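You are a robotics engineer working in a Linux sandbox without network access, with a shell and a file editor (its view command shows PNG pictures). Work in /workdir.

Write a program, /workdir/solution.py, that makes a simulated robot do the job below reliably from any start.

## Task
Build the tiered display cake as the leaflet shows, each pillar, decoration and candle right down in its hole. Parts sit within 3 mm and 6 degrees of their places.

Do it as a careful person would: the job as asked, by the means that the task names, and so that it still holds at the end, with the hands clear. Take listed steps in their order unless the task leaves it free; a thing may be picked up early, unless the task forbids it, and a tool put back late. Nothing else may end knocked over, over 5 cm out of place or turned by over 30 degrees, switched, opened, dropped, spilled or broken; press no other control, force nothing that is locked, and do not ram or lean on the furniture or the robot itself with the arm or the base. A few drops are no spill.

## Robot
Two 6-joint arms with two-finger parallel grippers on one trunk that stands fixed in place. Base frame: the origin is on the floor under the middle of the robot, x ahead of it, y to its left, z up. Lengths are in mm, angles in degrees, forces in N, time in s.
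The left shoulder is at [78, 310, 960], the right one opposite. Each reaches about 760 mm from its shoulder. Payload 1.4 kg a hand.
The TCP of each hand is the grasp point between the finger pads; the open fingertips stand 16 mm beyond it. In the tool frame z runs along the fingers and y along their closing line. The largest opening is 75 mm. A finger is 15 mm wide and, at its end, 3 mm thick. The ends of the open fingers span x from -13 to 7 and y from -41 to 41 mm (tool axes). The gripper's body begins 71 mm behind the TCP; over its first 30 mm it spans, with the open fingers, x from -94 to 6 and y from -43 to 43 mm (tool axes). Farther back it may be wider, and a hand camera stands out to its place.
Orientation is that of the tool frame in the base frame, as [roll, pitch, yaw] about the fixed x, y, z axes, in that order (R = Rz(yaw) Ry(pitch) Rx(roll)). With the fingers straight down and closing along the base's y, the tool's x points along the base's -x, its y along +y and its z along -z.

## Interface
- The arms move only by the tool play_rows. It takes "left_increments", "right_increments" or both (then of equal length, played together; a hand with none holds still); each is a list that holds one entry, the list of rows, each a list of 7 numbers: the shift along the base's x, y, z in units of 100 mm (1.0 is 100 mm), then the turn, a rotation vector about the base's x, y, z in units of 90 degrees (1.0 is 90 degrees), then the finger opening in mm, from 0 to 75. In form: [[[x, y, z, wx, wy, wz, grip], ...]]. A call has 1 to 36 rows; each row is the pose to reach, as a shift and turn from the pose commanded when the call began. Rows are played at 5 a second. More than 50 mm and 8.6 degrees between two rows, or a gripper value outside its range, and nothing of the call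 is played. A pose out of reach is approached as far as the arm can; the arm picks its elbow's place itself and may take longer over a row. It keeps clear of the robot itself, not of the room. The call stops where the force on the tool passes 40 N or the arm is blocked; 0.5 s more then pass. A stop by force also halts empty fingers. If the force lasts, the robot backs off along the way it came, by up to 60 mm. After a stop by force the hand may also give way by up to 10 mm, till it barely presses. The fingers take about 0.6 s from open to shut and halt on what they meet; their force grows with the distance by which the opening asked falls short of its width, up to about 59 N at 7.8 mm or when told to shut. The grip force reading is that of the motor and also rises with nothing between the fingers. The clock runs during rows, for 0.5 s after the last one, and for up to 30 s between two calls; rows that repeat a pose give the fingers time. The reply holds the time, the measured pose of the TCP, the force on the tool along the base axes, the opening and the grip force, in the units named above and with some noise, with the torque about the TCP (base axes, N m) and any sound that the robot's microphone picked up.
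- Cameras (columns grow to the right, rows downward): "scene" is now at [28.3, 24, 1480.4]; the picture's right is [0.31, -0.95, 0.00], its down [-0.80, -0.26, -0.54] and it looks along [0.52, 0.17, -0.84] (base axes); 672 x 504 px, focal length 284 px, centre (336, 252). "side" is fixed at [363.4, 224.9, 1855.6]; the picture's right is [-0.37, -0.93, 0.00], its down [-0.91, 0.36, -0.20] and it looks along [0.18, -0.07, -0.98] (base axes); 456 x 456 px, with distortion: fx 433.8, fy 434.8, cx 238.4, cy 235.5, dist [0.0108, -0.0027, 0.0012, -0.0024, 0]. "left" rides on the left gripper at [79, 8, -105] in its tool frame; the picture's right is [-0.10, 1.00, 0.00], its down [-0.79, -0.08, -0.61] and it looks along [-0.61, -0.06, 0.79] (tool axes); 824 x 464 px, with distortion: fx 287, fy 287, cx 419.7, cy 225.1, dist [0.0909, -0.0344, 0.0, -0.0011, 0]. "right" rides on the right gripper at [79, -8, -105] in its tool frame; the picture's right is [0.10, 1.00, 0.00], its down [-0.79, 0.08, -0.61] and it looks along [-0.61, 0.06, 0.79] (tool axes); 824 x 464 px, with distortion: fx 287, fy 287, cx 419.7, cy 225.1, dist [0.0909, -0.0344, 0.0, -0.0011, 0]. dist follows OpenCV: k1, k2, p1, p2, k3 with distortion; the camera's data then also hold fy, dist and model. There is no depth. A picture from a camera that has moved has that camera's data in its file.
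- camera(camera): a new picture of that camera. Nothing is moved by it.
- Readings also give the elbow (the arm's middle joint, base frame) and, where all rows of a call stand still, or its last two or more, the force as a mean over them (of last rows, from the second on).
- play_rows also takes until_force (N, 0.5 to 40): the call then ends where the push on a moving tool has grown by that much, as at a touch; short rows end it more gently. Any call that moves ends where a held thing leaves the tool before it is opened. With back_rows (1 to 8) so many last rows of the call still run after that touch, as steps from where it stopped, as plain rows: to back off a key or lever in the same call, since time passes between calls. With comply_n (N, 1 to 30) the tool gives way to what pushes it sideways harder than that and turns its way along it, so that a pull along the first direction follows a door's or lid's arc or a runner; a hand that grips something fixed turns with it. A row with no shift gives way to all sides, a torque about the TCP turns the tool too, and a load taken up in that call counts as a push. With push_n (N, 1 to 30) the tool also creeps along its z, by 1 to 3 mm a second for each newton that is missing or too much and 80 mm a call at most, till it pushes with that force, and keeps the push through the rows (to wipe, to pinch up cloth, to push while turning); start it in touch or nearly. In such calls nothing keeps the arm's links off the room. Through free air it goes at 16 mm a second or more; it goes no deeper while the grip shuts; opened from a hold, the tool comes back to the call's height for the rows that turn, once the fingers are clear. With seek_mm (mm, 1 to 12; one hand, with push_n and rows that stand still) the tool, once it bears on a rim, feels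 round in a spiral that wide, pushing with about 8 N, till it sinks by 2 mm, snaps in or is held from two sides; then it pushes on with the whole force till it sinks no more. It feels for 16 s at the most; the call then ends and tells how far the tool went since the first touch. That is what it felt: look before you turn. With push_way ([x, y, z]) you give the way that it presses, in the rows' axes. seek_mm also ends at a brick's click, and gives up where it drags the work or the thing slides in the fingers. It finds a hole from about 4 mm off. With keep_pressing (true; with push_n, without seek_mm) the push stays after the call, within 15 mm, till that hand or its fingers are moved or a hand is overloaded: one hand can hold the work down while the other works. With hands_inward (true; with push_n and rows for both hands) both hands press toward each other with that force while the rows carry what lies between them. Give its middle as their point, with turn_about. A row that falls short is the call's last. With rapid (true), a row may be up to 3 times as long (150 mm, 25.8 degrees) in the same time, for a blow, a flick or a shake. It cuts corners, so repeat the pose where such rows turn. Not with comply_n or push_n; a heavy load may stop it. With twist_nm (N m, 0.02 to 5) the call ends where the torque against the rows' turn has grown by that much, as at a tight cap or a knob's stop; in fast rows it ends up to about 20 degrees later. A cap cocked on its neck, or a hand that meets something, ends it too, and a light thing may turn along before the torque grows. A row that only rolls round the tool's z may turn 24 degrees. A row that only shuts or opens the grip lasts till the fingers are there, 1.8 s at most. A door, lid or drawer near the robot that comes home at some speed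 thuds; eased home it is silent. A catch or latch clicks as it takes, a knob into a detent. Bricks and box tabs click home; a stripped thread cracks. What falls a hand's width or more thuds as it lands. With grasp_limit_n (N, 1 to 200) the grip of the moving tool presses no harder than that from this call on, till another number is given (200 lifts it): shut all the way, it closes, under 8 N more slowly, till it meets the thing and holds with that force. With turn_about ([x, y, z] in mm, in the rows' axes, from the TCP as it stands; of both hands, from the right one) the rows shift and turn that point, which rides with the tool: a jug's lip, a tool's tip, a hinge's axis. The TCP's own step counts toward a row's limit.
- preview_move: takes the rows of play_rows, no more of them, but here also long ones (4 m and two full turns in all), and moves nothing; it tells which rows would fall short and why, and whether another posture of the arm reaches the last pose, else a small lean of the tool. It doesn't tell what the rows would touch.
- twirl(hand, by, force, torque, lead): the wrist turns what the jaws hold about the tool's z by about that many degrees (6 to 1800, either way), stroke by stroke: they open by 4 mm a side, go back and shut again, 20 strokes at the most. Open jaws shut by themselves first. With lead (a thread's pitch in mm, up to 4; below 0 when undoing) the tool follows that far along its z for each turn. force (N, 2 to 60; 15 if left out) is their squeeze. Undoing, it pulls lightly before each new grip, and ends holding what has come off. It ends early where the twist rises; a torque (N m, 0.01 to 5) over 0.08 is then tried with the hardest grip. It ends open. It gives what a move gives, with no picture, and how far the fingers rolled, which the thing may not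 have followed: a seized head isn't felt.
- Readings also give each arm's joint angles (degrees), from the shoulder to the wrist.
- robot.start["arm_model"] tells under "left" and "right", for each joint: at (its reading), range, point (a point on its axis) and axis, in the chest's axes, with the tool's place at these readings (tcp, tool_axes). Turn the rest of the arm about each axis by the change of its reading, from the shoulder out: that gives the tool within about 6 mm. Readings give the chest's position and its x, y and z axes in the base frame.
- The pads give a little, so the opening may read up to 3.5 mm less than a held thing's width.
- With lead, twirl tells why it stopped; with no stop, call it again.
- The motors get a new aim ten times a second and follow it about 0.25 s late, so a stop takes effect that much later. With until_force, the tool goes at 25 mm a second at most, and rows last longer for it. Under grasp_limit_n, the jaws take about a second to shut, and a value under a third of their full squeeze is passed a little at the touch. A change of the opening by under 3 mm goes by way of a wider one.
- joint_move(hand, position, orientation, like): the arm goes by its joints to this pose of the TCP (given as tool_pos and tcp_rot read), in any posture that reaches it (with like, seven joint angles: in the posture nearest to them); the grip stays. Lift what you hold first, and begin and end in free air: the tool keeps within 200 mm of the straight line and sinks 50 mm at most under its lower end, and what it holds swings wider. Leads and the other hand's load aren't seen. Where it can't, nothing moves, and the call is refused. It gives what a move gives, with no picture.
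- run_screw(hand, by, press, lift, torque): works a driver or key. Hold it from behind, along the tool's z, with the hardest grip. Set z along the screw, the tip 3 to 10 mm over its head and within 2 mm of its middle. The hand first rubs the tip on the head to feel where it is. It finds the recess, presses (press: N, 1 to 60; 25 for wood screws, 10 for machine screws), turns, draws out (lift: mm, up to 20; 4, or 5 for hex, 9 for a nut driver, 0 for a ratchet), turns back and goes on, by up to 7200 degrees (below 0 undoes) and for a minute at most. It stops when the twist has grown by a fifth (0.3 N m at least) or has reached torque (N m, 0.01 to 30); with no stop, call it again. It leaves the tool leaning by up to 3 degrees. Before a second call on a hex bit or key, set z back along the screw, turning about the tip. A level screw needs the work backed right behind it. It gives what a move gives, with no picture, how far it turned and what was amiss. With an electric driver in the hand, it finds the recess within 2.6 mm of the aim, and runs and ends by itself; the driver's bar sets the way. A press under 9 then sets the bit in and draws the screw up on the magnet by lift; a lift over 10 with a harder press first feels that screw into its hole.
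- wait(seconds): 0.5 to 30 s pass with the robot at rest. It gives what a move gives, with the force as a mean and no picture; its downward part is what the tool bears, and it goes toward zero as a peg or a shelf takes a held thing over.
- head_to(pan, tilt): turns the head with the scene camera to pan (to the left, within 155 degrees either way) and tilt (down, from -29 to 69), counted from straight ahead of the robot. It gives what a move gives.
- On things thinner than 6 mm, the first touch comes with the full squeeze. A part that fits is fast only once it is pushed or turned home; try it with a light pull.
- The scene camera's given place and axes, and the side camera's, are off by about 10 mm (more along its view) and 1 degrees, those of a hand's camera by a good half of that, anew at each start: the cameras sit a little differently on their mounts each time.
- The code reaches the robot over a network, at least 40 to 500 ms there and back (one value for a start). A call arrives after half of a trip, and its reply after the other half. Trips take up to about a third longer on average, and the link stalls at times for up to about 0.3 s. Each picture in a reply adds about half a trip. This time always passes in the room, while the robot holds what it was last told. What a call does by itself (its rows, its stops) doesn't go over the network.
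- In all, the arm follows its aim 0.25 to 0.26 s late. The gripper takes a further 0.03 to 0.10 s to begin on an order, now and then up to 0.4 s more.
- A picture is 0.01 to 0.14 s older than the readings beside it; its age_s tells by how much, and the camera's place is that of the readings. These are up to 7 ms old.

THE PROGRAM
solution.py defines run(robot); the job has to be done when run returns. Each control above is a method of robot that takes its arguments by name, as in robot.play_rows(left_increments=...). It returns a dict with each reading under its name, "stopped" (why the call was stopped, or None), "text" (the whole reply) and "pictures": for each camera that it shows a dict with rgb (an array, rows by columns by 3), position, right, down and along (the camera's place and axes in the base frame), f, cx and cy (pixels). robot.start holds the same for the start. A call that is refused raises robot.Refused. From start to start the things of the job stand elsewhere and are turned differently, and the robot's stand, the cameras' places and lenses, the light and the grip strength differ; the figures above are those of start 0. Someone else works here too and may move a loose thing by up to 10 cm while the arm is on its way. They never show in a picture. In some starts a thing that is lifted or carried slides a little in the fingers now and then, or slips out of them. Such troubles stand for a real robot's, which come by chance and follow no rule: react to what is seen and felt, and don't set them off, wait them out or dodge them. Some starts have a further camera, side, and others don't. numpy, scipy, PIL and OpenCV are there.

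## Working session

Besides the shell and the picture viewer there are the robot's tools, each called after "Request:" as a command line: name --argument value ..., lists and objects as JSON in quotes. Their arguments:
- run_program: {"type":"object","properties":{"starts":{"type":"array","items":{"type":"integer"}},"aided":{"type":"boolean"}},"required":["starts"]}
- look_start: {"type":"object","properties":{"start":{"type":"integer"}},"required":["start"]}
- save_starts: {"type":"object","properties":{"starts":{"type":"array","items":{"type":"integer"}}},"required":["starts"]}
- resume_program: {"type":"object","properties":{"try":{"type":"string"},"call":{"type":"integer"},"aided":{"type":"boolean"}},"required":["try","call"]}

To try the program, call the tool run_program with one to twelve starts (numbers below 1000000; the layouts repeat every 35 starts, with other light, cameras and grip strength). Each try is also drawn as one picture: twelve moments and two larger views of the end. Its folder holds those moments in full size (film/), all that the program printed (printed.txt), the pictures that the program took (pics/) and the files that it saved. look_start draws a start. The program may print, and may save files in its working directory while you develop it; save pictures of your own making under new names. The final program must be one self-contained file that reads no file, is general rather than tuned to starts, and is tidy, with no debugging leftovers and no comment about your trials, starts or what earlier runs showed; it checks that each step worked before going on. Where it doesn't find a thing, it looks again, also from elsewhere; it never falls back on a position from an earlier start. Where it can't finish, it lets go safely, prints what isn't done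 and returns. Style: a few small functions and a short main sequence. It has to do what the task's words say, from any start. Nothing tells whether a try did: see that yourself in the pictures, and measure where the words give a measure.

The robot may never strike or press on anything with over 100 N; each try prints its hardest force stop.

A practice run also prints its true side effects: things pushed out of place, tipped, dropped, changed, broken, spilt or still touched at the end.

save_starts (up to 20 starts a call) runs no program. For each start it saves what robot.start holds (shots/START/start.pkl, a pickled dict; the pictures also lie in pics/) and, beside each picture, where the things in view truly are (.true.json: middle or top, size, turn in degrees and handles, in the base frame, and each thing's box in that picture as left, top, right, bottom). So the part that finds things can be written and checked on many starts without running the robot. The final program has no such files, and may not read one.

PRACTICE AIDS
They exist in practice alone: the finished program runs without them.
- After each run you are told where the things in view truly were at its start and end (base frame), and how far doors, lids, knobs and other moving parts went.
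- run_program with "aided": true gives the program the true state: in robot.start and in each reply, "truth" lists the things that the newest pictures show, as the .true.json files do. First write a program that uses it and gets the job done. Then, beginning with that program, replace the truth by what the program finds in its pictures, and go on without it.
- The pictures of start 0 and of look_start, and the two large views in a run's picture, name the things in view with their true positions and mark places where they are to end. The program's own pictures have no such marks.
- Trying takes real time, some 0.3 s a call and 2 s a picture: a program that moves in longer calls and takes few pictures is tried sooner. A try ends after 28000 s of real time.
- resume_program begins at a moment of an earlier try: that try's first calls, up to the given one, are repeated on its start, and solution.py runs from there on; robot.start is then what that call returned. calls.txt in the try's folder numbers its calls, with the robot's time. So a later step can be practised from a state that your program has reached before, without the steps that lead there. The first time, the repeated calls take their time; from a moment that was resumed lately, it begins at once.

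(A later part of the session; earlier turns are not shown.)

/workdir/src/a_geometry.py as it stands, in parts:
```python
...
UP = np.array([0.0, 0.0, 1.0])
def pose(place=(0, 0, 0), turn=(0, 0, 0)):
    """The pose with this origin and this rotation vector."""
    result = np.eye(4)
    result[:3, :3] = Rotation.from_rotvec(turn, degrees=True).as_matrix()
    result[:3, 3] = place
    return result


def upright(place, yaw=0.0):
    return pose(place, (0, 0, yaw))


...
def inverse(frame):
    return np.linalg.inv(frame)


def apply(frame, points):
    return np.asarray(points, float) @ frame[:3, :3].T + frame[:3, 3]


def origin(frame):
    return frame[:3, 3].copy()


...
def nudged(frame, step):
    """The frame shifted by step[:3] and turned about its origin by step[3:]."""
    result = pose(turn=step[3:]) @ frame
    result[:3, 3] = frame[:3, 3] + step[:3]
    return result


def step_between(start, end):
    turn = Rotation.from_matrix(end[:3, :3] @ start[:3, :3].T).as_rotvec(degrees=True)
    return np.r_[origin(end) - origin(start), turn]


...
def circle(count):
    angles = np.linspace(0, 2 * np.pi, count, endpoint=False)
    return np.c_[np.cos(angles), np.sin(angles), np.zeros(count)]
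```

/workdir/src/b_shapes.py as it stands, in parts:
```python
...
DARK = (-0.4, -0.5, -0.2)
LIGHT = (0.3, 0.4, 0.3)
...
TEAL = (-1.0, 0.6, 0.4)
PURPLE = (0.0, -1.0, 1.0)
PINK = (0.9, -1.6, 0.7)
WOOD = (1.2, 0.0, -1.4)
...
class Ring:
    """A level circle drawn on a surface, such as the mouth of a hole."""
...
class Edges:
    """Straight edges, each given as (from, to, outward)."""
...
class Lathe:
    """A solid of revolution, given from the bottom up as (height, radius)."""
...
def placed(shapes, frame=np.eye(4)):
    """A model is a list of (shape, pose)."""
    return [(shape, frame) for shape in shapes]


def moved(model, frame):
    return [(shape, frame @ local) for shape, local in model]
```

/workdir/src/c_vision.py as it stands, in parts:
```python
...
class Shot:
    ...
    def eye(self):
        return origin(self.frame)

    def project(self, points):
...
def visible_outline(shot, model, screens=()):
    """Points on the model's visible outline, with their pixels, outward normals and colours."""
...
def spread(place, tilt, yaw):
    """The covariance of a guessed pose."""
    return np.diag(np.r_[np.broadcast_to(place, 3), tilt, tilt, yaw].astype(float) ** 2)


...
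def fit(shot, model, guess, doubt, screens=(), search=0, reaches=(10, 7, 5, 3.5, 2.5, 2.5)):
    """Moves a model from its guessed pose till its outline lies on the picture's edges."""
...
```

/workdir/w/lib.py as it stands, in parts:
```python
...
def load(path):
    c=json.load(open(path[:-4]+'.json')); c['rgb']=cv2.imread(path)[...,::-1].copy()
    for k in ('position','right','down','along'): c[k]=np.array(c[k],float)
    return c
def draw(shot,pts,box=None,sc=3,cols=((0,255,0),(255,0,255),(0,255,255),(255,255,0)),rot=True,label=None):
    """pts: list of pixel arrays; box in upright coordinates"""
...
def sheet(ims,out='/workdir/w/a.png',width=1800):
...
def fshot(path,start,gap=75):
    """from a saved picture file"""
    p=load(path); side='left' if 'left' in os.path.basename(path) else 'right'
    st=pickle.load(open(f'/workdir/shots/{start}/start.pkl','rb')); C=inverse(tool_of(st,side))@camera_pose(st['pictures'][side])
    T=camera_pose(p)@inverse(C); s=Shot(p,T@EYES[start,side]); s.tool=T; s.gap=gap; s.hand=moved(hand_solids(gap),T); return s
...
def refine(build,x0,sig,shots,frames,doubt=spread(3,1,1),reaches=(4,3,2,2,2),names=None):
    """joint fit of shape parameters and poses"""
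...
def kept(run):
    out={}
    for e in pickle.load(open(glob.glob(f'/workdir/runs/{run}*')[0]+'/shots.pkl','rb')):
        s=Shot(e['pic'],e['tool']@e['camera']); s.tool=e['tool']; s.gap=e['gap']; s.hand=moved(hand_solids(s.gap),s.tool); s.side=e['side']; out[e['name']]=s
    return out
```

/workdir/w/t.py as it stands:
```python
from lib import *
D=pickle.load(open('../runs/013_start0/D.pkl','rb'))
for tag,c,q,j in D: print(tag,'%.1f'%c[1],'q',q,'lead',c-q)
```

Request:
run_program --starts '[0]'

```text
start 0: the program ran to its end; ended at 138 s after 73 calls; force stops 0; side effects: none; picture: runs/013_start0/film.png
truly, at the start (base frame, mm): large cake tier middle [548.0, 180.0, 781.0], turned -94.0 degrees; cake pillar middle [504.0, 609.0, 796.0], turned -92.0 degrees; sugar rose middle [448.0, 611.0, 781.0], turned -92.0 degrees; candle holder middle [478.0, -231.0, 765.0], turned -91.0 degrees; cake candle middle [534.0, -232.0, 780.0], turned -91.0 degrees; cake pillar middle [503.0, 559.0, 796.0], turned -92.0 degrees; sugar rose middle [447.0, 561.0, 781.0], turned -92.0 degrees; candle holder middle [479.0, -181.0, 765.0], turned -91.0 degrees; cake candle middle [535.0, -182.0, 780.0], turned -91.0 degrees; cake pillar middle [501.0, 509.0, 796.0], turned -92.0 degrees; sugar rose middle [445.0, 511.0, 781.0], turned -92.0 degrees; candle holder middle [480.0, -131.0, 765.0], turned -91.0 degrees; cake candle middle [536.0, -132.0, 780.0], turned -91.0 degrees; cake pillar middle [500.0, 459.0, 796.0], turned -92.0 degrees; sugar rose middle [444.0, 461.0, 781.0], turned -92.0 degrees; candle holder middle [481.0, -81.0, 765.0], turned -91.0 degrees
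truly, at the end (base frame, mm): large cake tier middle [548.0, 180.0, 781.0], turned -94.0 degrees; cake pillar middle [504.0, 609.0, 796.0], turned -92.0 degrees; sugar rose middle [448.0, 611.0, 781.0], turned -92.0 degrees; candle holder middle [478.0, -231.0, 765.0], turned -91.0 degrees; cake candle middle [534.0, -232.0, 780.0], turned -91.0 degrees; cake pillar middle [503.0, 559.0, 796.0], turned -92.0 degrees; sugar rose middle [447.0, 561.0, 781.0], turned -92.0 degrees; candle holder middle [479.0, -181.0, 765.0], turned -91.0 degrees; cake candle middle [535.0, -182.0, 780.0], turned -91.0 degrees; cake pillar middle [501.0, 509.0, 796.0], turned -92.0 degrees; sugar rose middle [445.0, 511.0, 781.0], turned -92.0 degrees; candle holder middle [480.0, -131.0, 765.0], turned -91.0 degrees; cake candle middle [536.0, -132.0, 780.0], turned -91.0 degrees; cake pillar middle [500.0, 459.0, 796.0], turned -92.0 degrees; sugar rose middle [444.0, 461.0, 781.0], turned -92.0 degrees; candle holder middle [481.0, -81.0, 765.0], turned -91.0 degrees
```

```bash
cd /workdir/w; sed -i 's/012_/013_/' t.py; python3 t.py
```

```text
stair 0.2 q [-0.19 -0.47  0.46  0.18  0.52  0.42] lead [ 0.29  0.67 -0.66  0.02 -0.32 -0.22]
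stair 0.4 q [-0.04 -0.09 -0.21  0.57  0.5   0.47] lead [ 0.24  0.49 -0.19 -0.17 -0.1  -0.07]
stair 0.6 q [ 0.14 -0.01 -0.2   0.47  0.69  0.62] lead [ 0.16  0.61 -0.4   0.13 -0.09 -0.02]
stair 0.8 q [ 0.23 -0.01 -0.19  0.46  0.6   0.61] lead [ 0.17  0.81 -0.61  0.34  0.2   0.19]
stair 1.0 q [ 0.44  0.36 -0.55  0.74  0.64  0.88] lead [ 0.06  0.64 -0.45  0.26  0.36  0.12]
stair 1.2 q [ 0.42  0.43 -0.49  0.7   0.95  1.03] lead [ 0.18  0.77 -0.71  0.5   0.25  0.17]
stair 1.4 q [ 0.46  0.94 -1.14  1.31  1.26  1.08] lead [ 0.24  0.46 -0.26  0.09  0.14  0.32]
stair 1.6 q [ 0.69  1.   -1.12  1.22  1.24  1.11] lead [ 0.11  0.6  -0.48  0.38  0.36  0.49]
stair 1.8 q [ 0.67  0.99 -1.11  1.2   1.48  1.35] lead [ 0.23  0.81 -0.69  0.6   0.32  0.45]
stair 2.0 q [ 0.87  1.35 -1.45  1.67  1.46  1.62] lead [ 0.13  0.65 -0.55  0.33  0.54  0.38]
stair 2.2 q [ 0.93  1.34 -1.33  1.53  1.66  1.93] lead [ 0.17  0.86 -0.87  0.67  0.54  0.27]
stair 2.4 q [ 1.02  1.79 -1.69  2.    2.05  2.2 ] lead [ 0.18  0.61 -0.71  0.4   0.35  0.2 ]
stair 2.2 q [ 0.93  1.89 -1.8   2.01  2.1   2.13] lead [ 0.17  0.31 -0.4   0.19  0.1   0.07]
stair 2.0 q [ 0.96  1.81 -1.67  1.87  1.97  2.15] lead [ 0.04  0.19 -0.33  0.13  0.03 -0.15]
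stair 1.8 q [ 0.99  1.88 -1.83  1.98  1.81  2.09] lead [-0.09 -0.08  0.03 -0.18 -0.01 -0.29]
stair 1.6 q [ 0.88  1.82 -1.79  1.99  1.82  2.07] lead [-0.08 -0.22  0.19 -0.39 -0.22 -0.47]
stair 1.4 q [ 0.86  1.85 -1.89  2.    1.43  1.88] lead [-0.16 -0.45  0.49 -0.6  -0.03 -0.48]
stair 1.2 q [ 0.69  1.76 -1.75  1.95  1.58  1.66] lead [-0.09 -0.56  0.55 -0.75 -0.38 -0.46]
stair 1.0 q [ 0.63  1.76 -1.21  1.22  1.51  1.43] lead [-0.13 -0.76  0.21 -0.22 -0.51 -0.43]
stair 0.8 q [ 0.55  1.69 -1.26  1.36  1.46  1.2 ] lead [-0.15 -0.89  0.46 -0.56 -0.66 -0.4 ]
stair 0.6 q [ 0.53  1.5  -0.95  0.97  1.17  0.83] lead [-0.23 -0.9   0.35 -0.37 -0.57 -0.23]
stair 0.4 q [ 0.53  1.44 -0.94  0.87  0.41  0.74] lead [-0.33 -1.04  0.54 -0.47 -0.01 -0.34]
stair 0.2 q [ 0.48  1.34 -0.79  0.82  0.44  0.7 ] lead [-0.38 -1.14  0.59 -0.62 -0.24 -0.5 ]
stair -0.0 q [ 0.22  0.89  0.01 -0.22  0.41  0.2 ] lead [-0.22 -0.89 -0.01  0.22 -0.41 -0.2 ]
stair -0.2 q [ 0.12  0.87 -0.05 -0.13  0.31  0.21] lead [-0.22 -1.07  0.25 -0.07 -0.51 -0.41]
stair -0.4 q [ 0.07  0.74  0.01 -0.23 -0.27  0.16] lead [-0.27 -1.14  0.39 -0.17 -0.13 -0.56]
stair -0.6 q [ 0.06  0.74 -0.02 -0.21 -0.26  0.15] lead [-0.36 -1.34  0.62 -0.39 -0.34 -0.75]
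stair -0.8 q [-0.08  0.57 -0.09 -0.15 -0.51 -0.38] lead [-0.32 -1.37  0.89 -0.65 -0.29 -0.42]
stair -1.0 q [-0.24  0.36  0.19 -0.33 -0.52 -0.52] lead [-0.26 -1.36  0.81 -0.67 -0.48 -0.48]
stair -1.2 q [-0.33 -0.39  1.11 -1.09 -0.62 -0.85] lead [-0.27 -0.81  0.09 -0.11 -0.58 -0.35]
stair -1.4 q [-0.43 -0.61  1.38 -1.33 -1.07 -0.94] lead [-0.27 -0.79  0.02 -0.07 -0.33 -0.46]
stair -1.6 q [-0.63 -0.82  1.39 -1.35 -1.06 -1.11] lead [-0.17 -0.78  0.21 -0.25 -0.54 -0.49]
rev1 0.8 q [ 0.01 -0.25 -0.69  1.02  0.4   0.59] lead [ 0.39  1.05 -0.11 -0.22  0.4   0.21]
rev1 -0.8 q [-0.32 -0.35  0.24 -0.17 -0.43 -0.27] lead [-0.08 -0.45  0.56 -0.63 -0.37 -0.53]
rev1 1.1 q [ 0.54  0.67 -1.09  1.08  0.48  1.13] lead [ 0.01  0.43 -0.01  0.02  0.62 -0.03]
rev1 -1.1 q [-0.15 -0.    0.69 -0.27 -0.58 -0.85] lead [-0.4  -1.1   0.41 -0.83 -0.52 -0.25]
rev1 1.4 q [ 0.38  0.45 -0.67  1.15  0.88  1.18] lead [ 0.32  0.95 -0.73  0.25  0.52  0.22]
rev1 -1.4 q [-0.3   0.1   0.17 -0.43 -1.05 -0.66] lead [-0.4  -1.5   1.23 -0.97 -0.35 -0.74]
rev1 1.8 q [ 0.63  1.47 -2.44  1.96  1.39  1.47] lead [ 0.27  0.33  0.64 -0.16  0.41  0.33]
rev1 -1.8 q [-0.35 -0.05  0.4  -0.62 -1.56 -1.36] lead [-0.55 -1.75  1.4  -1.18 -0.24 -0.44]
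rev3 0.8 q [ 0.27  0.08 -0.18  0.37  0.48  0.64] lead [ 0.13  0.72 -0.62  0.43  0.32  0.16]
rev3 -0.8 q [-0.07 -0.03  0.69 -0.75 -0.39 -0.3 ] lead [-0.33 -0.77  0.11 -0.05 -0.41 -0.5 ]
rev3 1.1 q [ 0.43  0.39 -0.54  0.8   0.65  0.88] lead [ 0.12  0.71 -0.56  0.3   0.45  0.22]
rev3 -1.1 q [-0.29  0.03  0.66 -0.58 -0.53 -0.81] lead [-0.26 -1.13  0.44 -0.52 -0.57 -0.29]
rev3 1.4 q [ 0.47  0.58 -0.83  1.08  0.77  1.17] lead [ 0.23  0.82 -0.57  0.32  0.63  0.23]
rev3 -1.4 q [-0.55 -0.49  0.87 -0.66 -0.74 -1.11] lead [-0.15 -0.91  0.53 -0.74 -0.66 -0.29]
rev3 1.8 q [ 0.64  0.9  -1.25  1.36  1.1   1.32] lead [ 0.26  0.9  -0.55  0.44  0.7   0.48]
rev3 -1.8 q [-0.72 -0.87  1.4  -1.41 -1.3  -1.34] lead [-0.18 -0.93  0.4  -0.39 -0.5  -0.46]
rev8 0.8 q [ 0.24 -0.16  0.12  0.24  0.09  0.62] lead [ 0.16  0.96 -0.92  0.56  0.71  0.18]
rev8 -0.8 q [-0.16 -0.21  0.05  0.18 -0.43 -0.38] lead [-0.24 -0.59  0.75 -0.98 -0.37 -0.42]
rev8 1.1 q [ 0.2   0.56 -0.91  0.8   0.82  0.75] lead [ 0.35  0.54 -0.19  0.3   0.28  0.35]
rev8 -1.1 q [-0.34  0.03  0.42 -0.33 -0.61 -0.68] lead [-0.21 -1.13  0.68 -0.77 -0.49 -0.42]
rev8 1.4 q [ 0.33  0.65 -0.85  0.82  1.18  1.12] lead [ 0.37  0.75 -0.55  0.58  0.22  0.28]
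rev8 -1.4 q [-0.6  -0.5   1.16 -1.25 -0.78 -1.08] lead [-0.1  -0.9   0.24 -0.15 -0.62 -0.32]
rev8 1.8 q [ 0.66  1.4  -1.65  1.55  1.14  1.59] lead [ 0.24  0.4  -0.15  0.25  0.66  0.21]
rev8 -1.8 q [-0.76 -0.55  0.9  -0.95 -1.09 -1.61] lead [-0.14 -1.25  0.9  -0.85 -0.71 -0.19]
away 2.0 q [ 1.01  1.45 -1.62  1.48  1.11  1.64] lead [-0.01  0.55 -0.38  0.52  0.89  0.36]
dither1 0.0 q [-0.07  0.34 -0.13  0.29  0.01  0.04] lead [ 0.07 -0.34  0.13 -0.29 -0.01 -0.04]
away -2.0 q [-0.87 -0.8   1.47 -1.25 -1.52 -1.71] lead [-0.13 -1.2   0.53 -0.75 -0.48 -0.29]
dither1 0.0 q [-0.05 -0.05 -0.15  0.1   0.05  0.2 ] lead [ 0.05  0.05  0.15 -0.1  -0.05 -0.2 ]
away 2.0 q [ 0.84  1.45 -1.82  1.82  1.66  1.76] lead [ 0.16  0.55 -0.18  0.18  0.34  0.24]
dither1 0.0 q [ 0.12  0.43 -0.06  0.14 -0.19  0.04] lead [-0.12 -0.43  0.06 -0.14  0.19 -0.04]
away -2.0 q [-0.81 -0.95  1.46 -1.59 -1.57 -1.67] lead [-0.19 -1.05  0.54 -0.41 -0.43 -0.33]
dither1 0.0 q [ 0.07  0.13 -0.08  0.16  0.01  0.15] lead [-0.07 -0.13  0.08 -0.16 -0.01 -0.15]
away 2.0 q [ 0.86  1.61 -1.75  1.62  1.4   1.69] lead [ 0.14  0.39 -0.25  0.38  0.6   0.31]
dither2 0.0 q [-0.09  0.2   0.2   0.   -0.1   0.19] lead [ 0.09 -0.2  -0.2  -0.    0.1  -0.19]
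away -2.0 q [-0.91 -1.05  1.77 -1.6  -1.71 -1.74] lead [-0.09 -0.95  0.23 -0.4  -0.29 -0.26]
dither2 0.0 q [-0.11  0.16  0.11  0.13  0.02  0.17] lead [ 0.11 -0.16 -0.11 -0.13 -0.02 -0.17]
away 2.0 q [ 0.81  1.91 -2.46  2.12  1.48  1.74] lead [ 0.19  0.09  0.46 -0.12  0.52  0.26]
dither2 0.0 q [-0.    0.13 -0.1   0.07 -0.04 -0.08] lead [ 0.   -0.13  0.1  -0.07  0.04  0.08]
away -2.0 q [-0.96 -0.49  1.12 -1.21 -1.4  -1.45] lead [-0.04 -1.51  0.88 -0.79 -0.6  -0.55]
dither2 0.0 q [-0.03  0.48 -0.13  0.56 -0.09  0.09] lead [ 0.03 -0.48  0.13 -0.56  0.09 -0.09]
```

```bash
cd /workdir/w; cat > t.py <<'E'
from lib import *
S=kept('011_start0')
z=[np.zeros((1,2))]
sheet([draw(S[k],z,[100,60,724,464],1,label=k) for k in ('pink0','pink1','pink2','pink3','cake0','cake1','small0','small1','small2','small3','side2','side3')],width=1900)
E
python3 t.py
```

```text
(no output)
```

View /workdir/w/a.png

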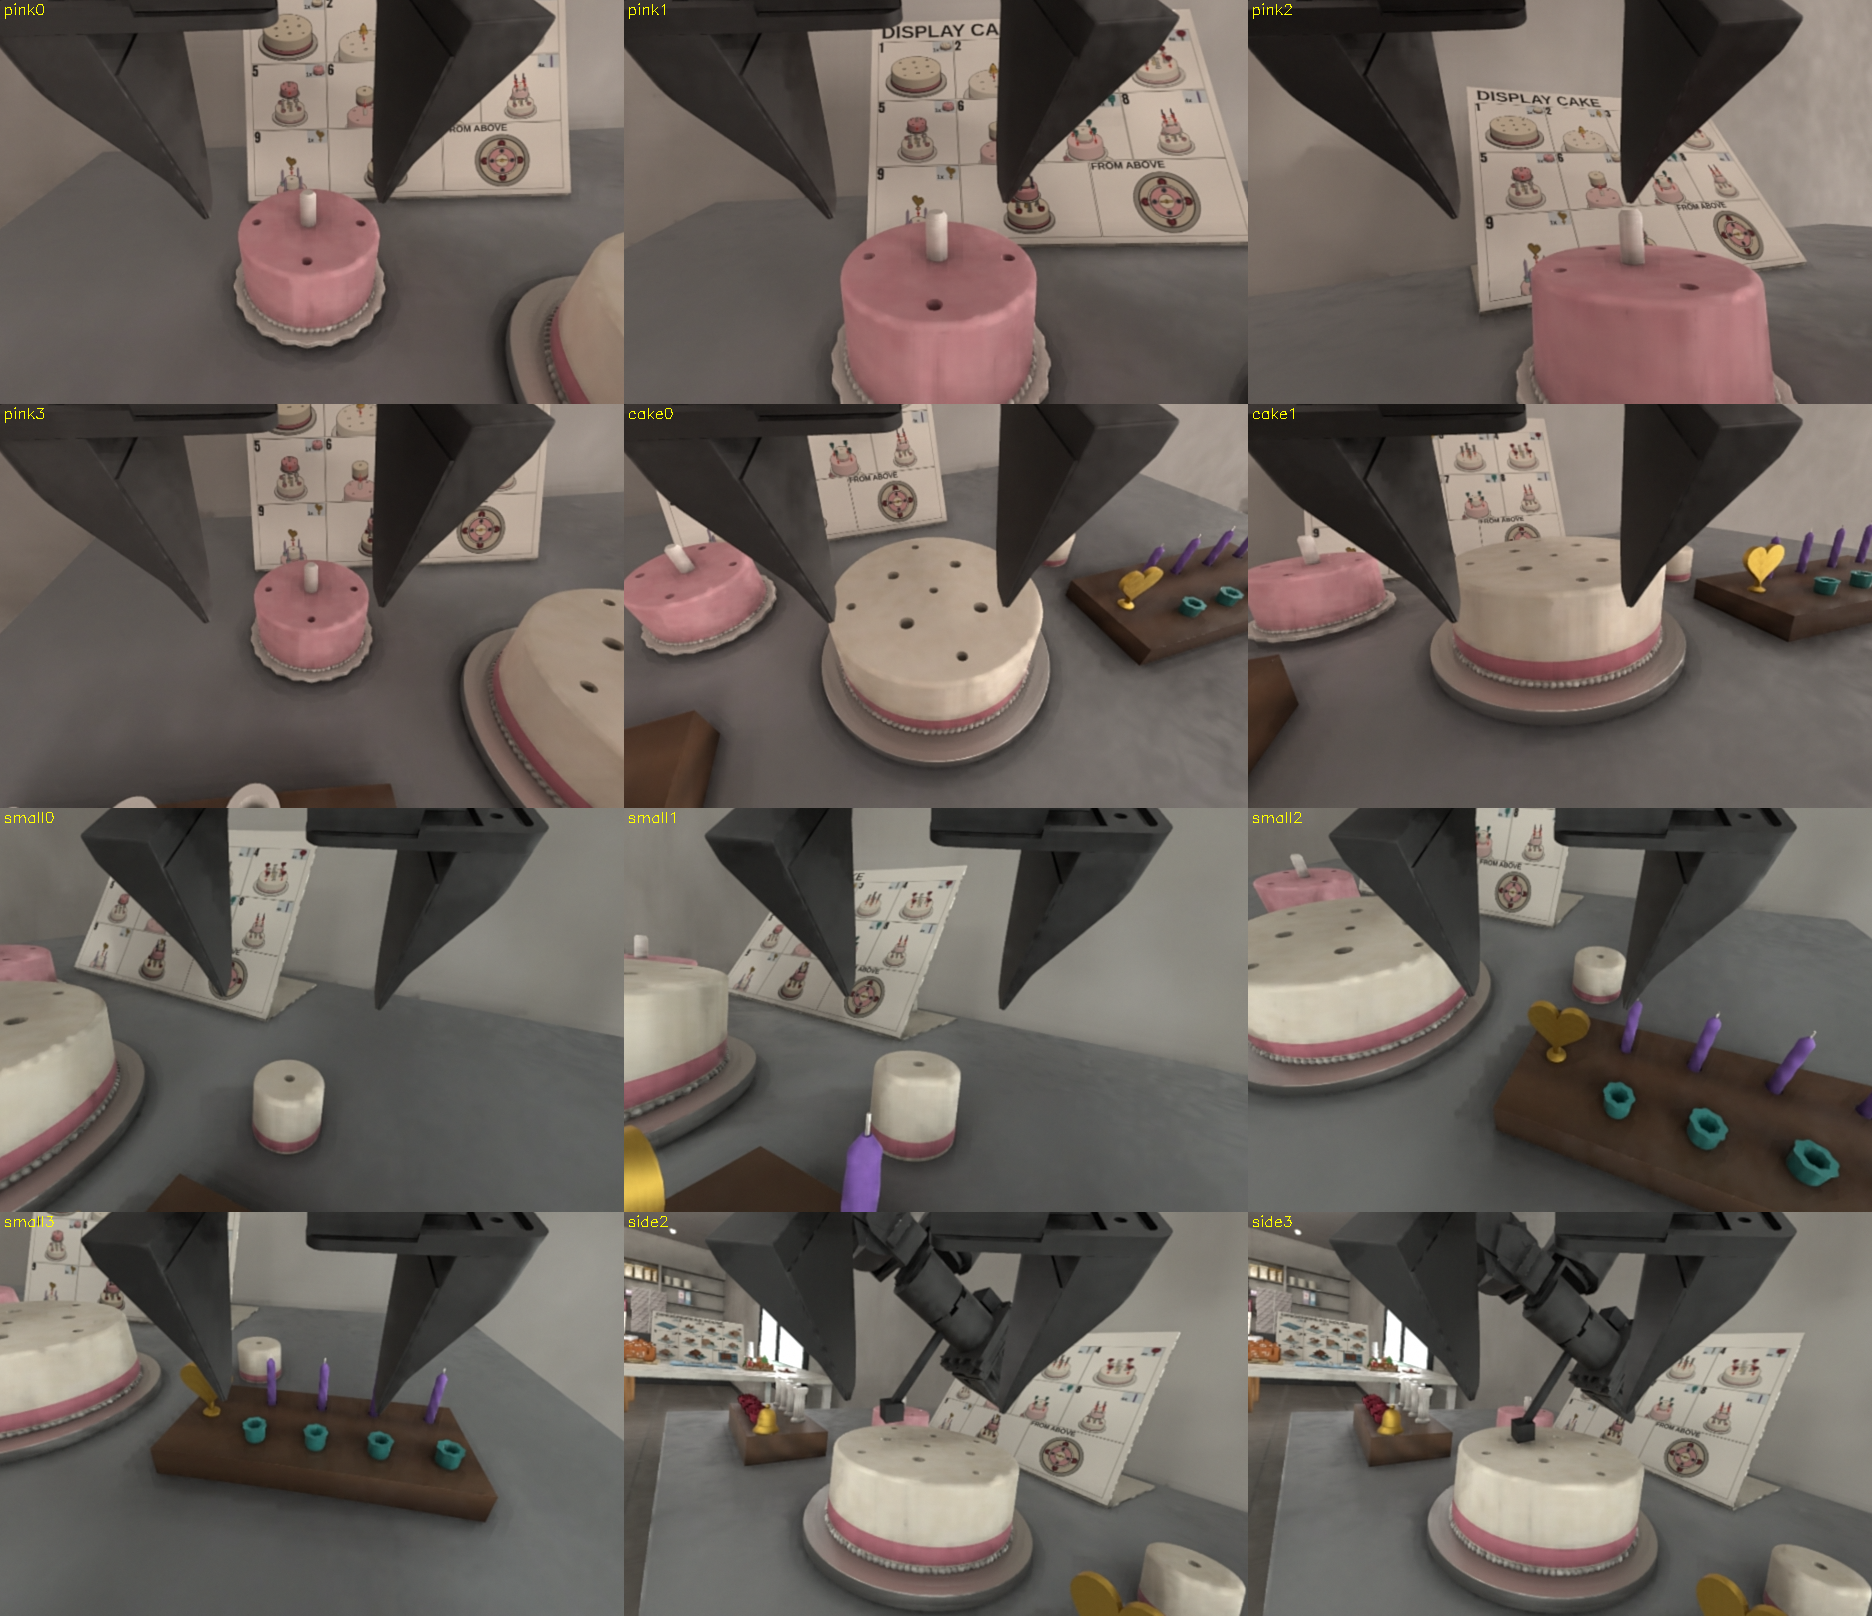

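```bash
cd /workdir/w; cat > t.py <<'E'
from lib import *
S=kept('011_start0')
def px(X,Y): return np.array([823,463])-np.array([X%624+100,Y%404+60])
obs={'pink0':dict(a=(307,261),b=(256,222),d=(361,223),top=(308,193),foot=(308,223)),'pink1':dict(a=(934,305),b=(868,256),d=(1008,258),top=(936,212),foot=(936,258)),
'pink2':dict(a=(1690,287),b=(1560,270),c=(1600,248),d=(1700,256),top=(1630,208),foot=(1632,262)),'pink3':dict(a=(311,619),b=(269,589),d=(353,589),top=(311,566),foot=(311,590))}
def f(x):
    r,h=x[:2]; Q=dict(a=(-r,0,0),b=(0,r,0),c=(r,0,0),d=(0,-r,0),top=(0,0,h),foot=(0,0,0)); out=[]
    for i,(k,o) in enumerate(obs.items()):
        d=x[8+6*i:14+6*i]; F=nudged(pose(x[2:5],x[5:8]),d)
        for n,p in o.items(): out+=list(S[k].project(apply(F,Q[n]))[0]-px(*p))
        out+=list(d/[2,2,2,.5,.5,.5])
    return out
r=least_squares(f,np.r_[45,25,730,430,815,0,0,0,np.zeros(24)]); x=r.x; print(x[:8],np.abs(r.fun).max())
FP=[nudged(pose(x[2:5],x[5:8]),x[8+6*i:14+6*i]) for i in range(4)]
def pink(x):
    rh,hr,R,ch,zb,rd,hd,rp,zp=x
    return placed([Lathe([(zb,R),(-ch,R),(0,R-ch)],PINK),Lathe([(0,rd),(hd-2,rd),(hd,rd-1.5)],(-.3,1,.3)),Lathe([(zp-2,rp),(zp,rp)],LIGHT)]+[Ring(rh*c,hr,DARK) for c in circle(4)])
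shots=[S[k] for k in obs]
x,FP=refine(pink,[x[0],3.7,57,2.5,-52,6,x[1],70,-57],[.3,1,4,1,5,1,2,4,5],shots,FP,reaches=(10,8,6,4,3,2,2),names='rh,hr,R,ch,zb,rd,hd,rp,zp'.split(','))
for F in FP: print(step_between(np.eye(4),F))
ims=[draw(s,[visible_outline(s,moved(pink(x),F),s.hand)[1]],None,2.2) for s,F in zip(shots,FP)]
# cake
HOLES=[((0,0),3.75)]+[((35.36*a,35.36*b),5.9) for a in (-1,1) for b in (-1,1)]+[((81.7*a,81.7*b),3.9) for a,b in ((1,0),(0,1),(-1,0),(0,-1))]
def cake(x):
    R,ch,z1,z2,rp,zp,rr,r0,r1,r2=x
    return placed([Lathe([(z1,R),(-ch,R),(0,R-ch)],LIGHT),Ring((0,0,z1),R+.3,PINK,UP),Lathe([(z2,R+.3),(z1,R+.3)],PINK),Lathe([(-82,rp),(zp,rp)],None),Ring((0,0,zp),rp,LIGHT)]+[Ring((0,0,0),r0,DARK)]+[Ring(rr*c,r1,DARK) for c in circle(4)]+[Ring(50*c,r2,DARK) for c in circle(8)[1::2]])
shots=[S[k] for k in ('cake0','cake1','small2','pink3')]; G=upright((548,180,822),-4)
holes=placed([Ring((*c,0),r,DARK) for c,r in HOLES])
FC=[fit(s,cake([100,3,-55,-68,118,-73,81.7,3.75,3.9,5.9]),G,spread(8,2,2),s.hand,search=25).frame for s in shots]
x,FC=refine(cake,[100,3,-55,-68,118,-73,81.7,3.75,3.9,5.9],[3,1,4,4,1,3,1,1,1,1],shots,FC,reaches=(8,6,4,3,2,2),names='R,ch,z1,z2,rp,zp,rr,r0,r1,r2'.split(','))
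for F in FC: print(step_between(G,F))
ims+=[draw(s,[visible_outline(s,moved(cake(x),F),s.hand)[1]],None,2) for s,F in zip(shots[:2],FC)]
FC=dict(zip(('cake0','cake1','small2','pink3'),FC)); pickle.dump((FP,FC),open('tierposes.pkl','wb'))
def small(x):
    R,ch,H,z1,z2,rh=x
    return placed([Lathe([(z1,R),(H-ch,R),(H,R-ch)],LIGHT),Ring((0,0,z1),R,PINK,UP),Lathe([(z2,R+.2),(z1,R+.2)],PINK),Ring((0,0,H),rh,DARK)])
ks=('small0','small1','small2'); shots=[S[k] for k in ks]
P=[(289,1079),(919,1064),(1600,957)]
top=least_squares(lambda v:np.concatenate([s.project(v)[0]-px(*p) for s,p in zip(shots,P)]),[650,-50,785]).x; print(top)
FS=[fit(s,small([27,2.5,44,10,2,3.8]),pose(top-44*UP),spread(3,1,.1),s.hand).frame for s in shots]
x,FS=refine(small,[27,2.5,44,10,2,3.8],[3,1,5,3,3,1],shots,FS,doubt=spread(1.5,2,.1),reaches=(8,6,4,3,2,2),names='R,ch,H,z1,z2,rh'.split(','))
ims+=[draw(s,[visible_outline(s,moved(small(x),F),s.hand)[1]],None,3) for s,F in zip(shots,FS)]
sheet(ims,width=1900)
E
time python3 t.py
```

```text
[ 44.29  30.48 693.38 416.65 813.08   2.3   -2.17  -7.45] 2.253333847198002
median res 0.21 rh=44.2(0.2) hr=3.7(0.1) R=58.8(0.3) ch=2.4(0.2) zb=-51.6(0.3) rd=6.6(0.1) hd=29.9(0.3) rp=68.3(0.3) zp=-56.7(0.4)
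[693.92 417.34 812.37   1.51  -2.13  -7.7 ]
[693.01 415.05 814.84   1.89  -2.04  -7.78]
[688.8  419.36 810.89   2.78  -2.23  -7.05]
[700.11 415.16 814.24   1.42  -1.91  -7.66]
median res 0.19 R=102.0(0.2) ch=2.3(0.2) z1=-51.7(0.2) z2=-66.8(0.2) rp=123.8(0.3) zp=-74.4(0.2) rr=80.2(0.2) r0=4.2(0.1) r1=4.3(0.1) r2=6.4(0.1)
[12.41 -9.78 -5.62 -0.01 -1.61 -1.47]
[13.1  -8.67  5.7   0.45 -2.01 -1.15]
[ 16.7    4.17 -14.63  -0.62   2.62  -2.04]
[ 7.44 -7.24 -9.42  1.58 -1.88 -1.44]
[640.94 -48.65 779.86]
median res 0.12 R=27.5(0.1) ch=2.4(0.2) H=43.2(0.9) z1=10.0(0.9) z2=1.6(1.0) rh=3.8(0.2)
real	0m19.244s
user	0m11.139s
sys	0m1.476s
```

View /workdir/w/a.png

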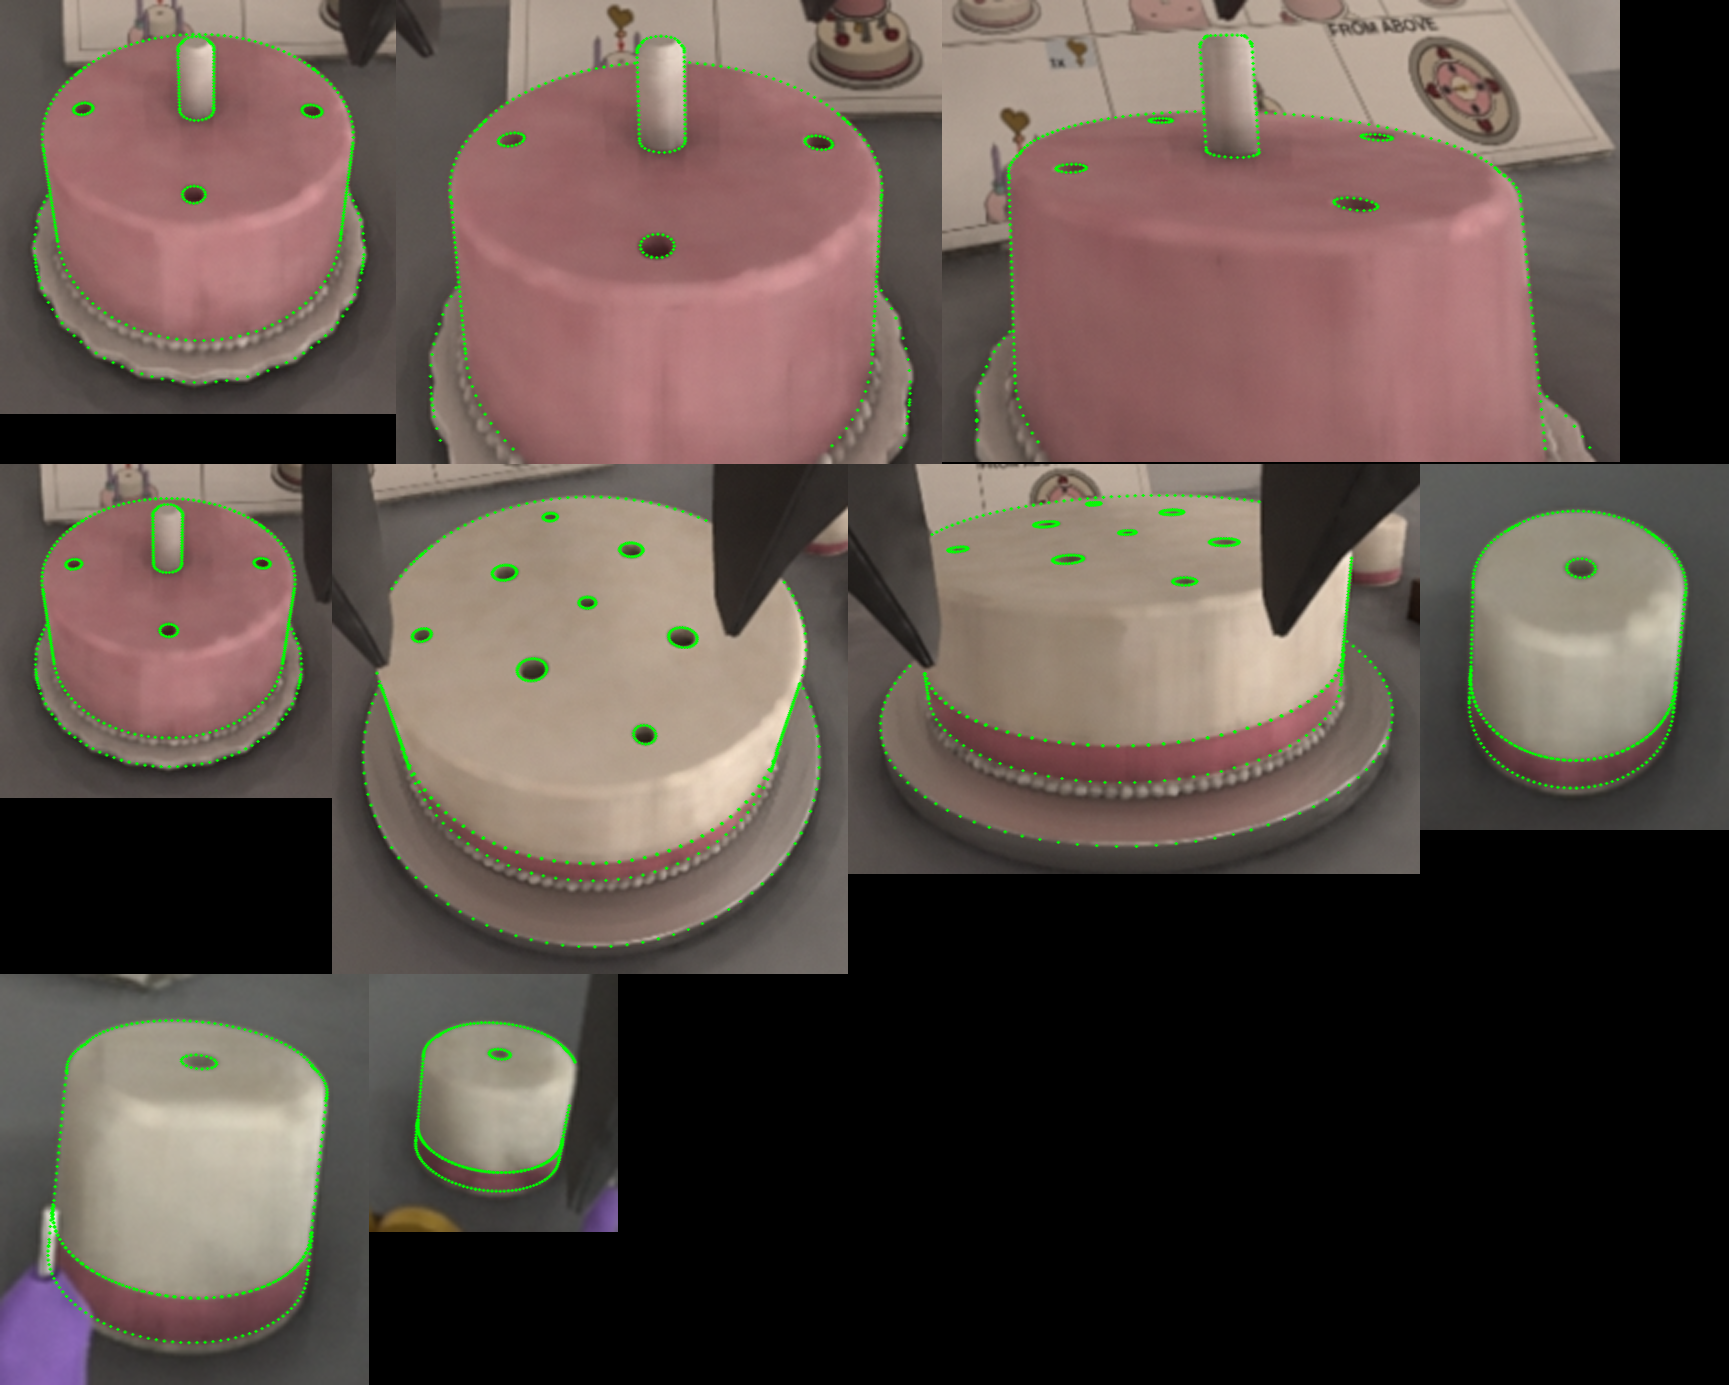

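```bash
cd /workdir/w; cat > scene.py <<'E'
from lib import *
S=kept('011_start0'); P='../runs/006_start0/pics/'
FL,FR=pickle.load(open('rackposes2.pkl','rb')); FP,FC=pickle.load(open('tierposes.pkl','rb'))
def box(top):
    c=[(55,125),(55,-125),(-55,-125),(-55,125)]; out=[(1,0,0),(0,-1,0),(-1,0,0),(0,1,0)]
    e=[((*c[i],top),(*c[(i+1)%4],top),out[i]) for i in (0,1,3)]+[((*c[2],0),(*c[3],0),(-1,0,-1))]
    return [Edges(e,WOOD)]
pil=Lathe([(0,11.5),(3.8,11.5),(8,8.4),(47.5,8.4),(55,11.5),(60,11.5)],LIGHT,3)
LR=placed(box(42))+sum([placed([pil],pose((28,100-50*i,42))) for i in range(4)],[])
can=Lathe([(26,4),(69,4),(72,1.5)],PURPLE,3); hol=Lathe([(26,7.4),(37,9),(40,9)],TEAL,3)
RR=placed(box(26))+sum([placed([can],pose((28,50-50*i,0)))+placed([hol],pose((-28,50-50*i,0))) for i in range(4)],[])
par=dict(cx=(548,.3),cy=(180,.3),cyaw=(-4,.3),R=(97,3),z1=(-49,3),z2=(-64,3),rp=(118,2),zp=(-71,3),rr=(76.5,3),rq=(47.7,3),top=(822,1),
 lx=(473.3,.3),ly=(510,.3),lyaw=(-1.7,.3),rx=(508,.3),ry=(-131.5,.3),ryaw=(-1.1,.3),
 px=(683,15),py=(422,15),pz=(817,8),pyaw=(-6,3),ph=(43,3),pR=(57,3),pzb=(-50,3),rd=(6.4,1),hd=(29,2),prp=(66.5,3),pzp=(-55,3),
 sx=(635,15),sy=(-50,15),sz=(740,1),sR=(27.5,3),sH=(43,3),s1=(10,2),s2=(1.6,2))
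names=list(par); x0=np.array([par[k][0] for k in names],float); sig=[par[k][1] for k in names]
import functools
@functools.lru_cache(None)
def cake(R,z1,z2,rp,zp,rr,rq):
    return placed([Lathe([(z1,R),(-2.3,R),(0,R-2.3)],LIGHT,5),Ring((0,0,z1),R+.3,PINK,UP,5),Lathe([(z2,R+.3),(z1,R+.3)],PINK,5),Ring((0,0,zp),rp,LIGHT,None,8)]+[Ring((0,0,0),4,DARK)]+[Ring(rr*c,4,DARK) for c in circle(4)]+[Ring(rq*c,6.1,DARK) for c in circle(8)[1::2]])
@functools.lru_cache(None)
def pink(rh,R,zb,rd,hd,rp,zp):
    return placed([Lathe([(zb,R),(-2.4,R),(0,R-2.4)],PINK,3),Lathe([(0,rd),(hd-2,rd),(hd,rd-1.5)],(-.3,1,.3)),Lathe([(zp-2,rp),(zp,rp)],LIGHT,6)]+[Ring(rh*c,3.6,DARK) for c in circle(4)])
@functools.lru_cache(None)
def small(R,H,z1,z2):
    return placed([Lathe([(z1,R),(H-2.4,R),(H,R-2.4)],LIGHT,3),Ring((0,0,z1),R,PINK,UP,3),Lathe([(z2,R+.2),(z1,R+.2)],PINK,3),Ring((0,0,H),3.8,DARK)])
def objs(x):
    p=dict(zip(names,x)); g=lambda s:[p[k] for k in s.split()]
    return dict(cake=moved(cake(*g('R z1 z2 rp zp rr rq')),upright(g('cx cy top'),p['cyaw'])),L=moved(LR,upright((*g('lx ly'),740),p['lyaw'])),R=moved(RR,upright((*g('rx ry'),740),p['ryaw'])),
      pink=moved(pink(*g('ph pR pzb rd hd prp pzp')),upright(g('px py pz'),p['pyaw'])),small=moved(small(*g('sR sH s1 s2')),upright(g('sx sy sz'),p['syaw'] if 'syaw' in p else 0)))
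build=lambda x:sum(objs(x).values(),[])
shots={k:S[k] for k in ('cake0','cake1','pink3','pink0','small2','small0')}; shots.update({k:fshot(P+k+'.png',0) for k in ('020_left','027_left','024_left','030_right','032_right','034_right')})
O=objs(x0); fr={}
for k,s in shots.items():
    if k in FL: F=FL[k]@inverse(upright((473.3,510,740),-1.7))
    elif k in FR: F=FR[k]@inverse(upright((508,-131.5,740),-1.1))
    else:
        G=upright((548,180,822),-4); loc=moved(O['cake'],inverse(G))
        g0=nudged(G,np.array([8,-7,-5,.5,-2,-1.3]) if s.side=='left' else np.array([8,0,-8,-.6,2.6,-2]))
        F=fit(s,loc,g0,spread(8,2,2),s.hand,search=20).frame@inverse(G)
    fr[k]=F
# first guess of the two loose tiers
for key,ks,idx in (('pink',('cake0','027_left','pink3'),('px','py','pz')),('small',('030_right','small2'),('sx','sy','sz'))):
    c=x0[[names.index(i) for i in idx]]; G=pose(c); loc=moved(O[key],inverse(G)); A=[]
    for k in ks:
        f=fit(shots[k],loc,fr[k]@G,spread((12,12,3),.2,3),shots[k].hand,search=25); A.append(origin(inverse(fr[k])@f.frame)); print(key,k,A[-1],f.share)
    x0[[names.index(i) for i in idx[:2]]]=np.median(A,0)[:2]
# move the scene origin to the cake for well-conditioned pose steps
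C=pose((548,180,780)); b2=lambda x:moved(build(x),inverse(C))
x,F=refine(b2,x0,sig,list(shots.values()),[fr[k]@C for k in shots],doubt=spread(8,2,2),reaches=(7,5,4,3,2,2),names=names)
pickle.dump(({k:f@inverse(C) for k,f in zip(shots,F)},dict(zip(names,x))),open('scene.pkl','wb'))
for k,f in zip(shots,F): print(k,step_between(C,f))
sheet([draw(s,[visible_outline(s,moved(b2(x),f),s.hand)[1]],[0,150,824,464],1.1,label=k) for (k,s),f in list(zip(shots.items(),F))[::2]],width=1900)
E
time python3 scene.py
```

```text
pink cake0 [681.18 410.54 811.94] 0.9698795180722891
pink 027_left [684.44 407.24 817.53] 0.1415929203539823
pink pink3 [683.18 413.97 810.05] 0.9942196531791907
small 030_right [643.06 -41.18 744.51] 0.9190751445086706
small small2 [642.51 -40.42 744.86] 0.9272727272727272
median res 0.19 cx=547.6(0.2) cy=179.7(0.2) cyaw=-3.9(0.1) R=97.1(0.1) z1=-49.2(0.1) z2=-63.8(0.1) rp=118.0(0.1) zp=-70.8(0.1) rr=76.1(0.1) rq=46.7(0.1) top=822.1(0.1) lx=473.4(0.3) ly=510.7(0.2) lyaw=-1.7(0.1) rx=508.2(0.3) ry=-131.9(0.2) ryaw=-1.3(0.0) px=686.3(0.3) py=413.5(0.3) pz=813.4(0.3) pyaw=-6.7(0.7) ph=42.9(0.6) pR=57.9(0.1) pzb=-55.9(0.3) rd=6.5(0.1) hd=30.5(0.7) prp=67.2(0.2) pzp=-58.4(0.6) sx=648.6(0.3) sy=-40.4(0.2) sz=740.4(0.8) sR=28.2(0.1) sH=44.5(0.8) s1=10.6(0.8) s2=2.2(0.8)
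cake0 [ 4.32 -5.9   3.1  -0.12 -1.75 -1.62]
cake1 [ 2.62 -3.72  8.44  0.36 -2.02 -1.21]
pink3 [ 5.17  6.64 -1.04  1.2  -1.81 -1.59]
pink0 [ 0.5   8.12 -4.6   1.35 -2.23 -1.32]
small2 [ 5.86 -7.55 -8.65 -0.46  2.59 -2.15]
small0 [ 6.45  0.35 -3.19  0.31  2.62 -2.09]
020_left [-2.14  3.69 -2.33  1.05 -1.95 -1.49]
027_left [ 0.62  4.41  0.2   1.46 -1.9  -1.41]
024_left [-3.58  1.01 -0.39  1.41 -2.02 -1.64]
030_right [ 4.16 -5.45 -7.05 -0.2   2.75 -2.05]
032_right [ 5.62 -4.76 -7.05 -0.21  2.72 -2.04]
034_right [11.66 -6.04 -6.26 -0.1   2.67 -2.41]
real	2m41.198s
user	2m11.997s
sys	0m2.428s
```

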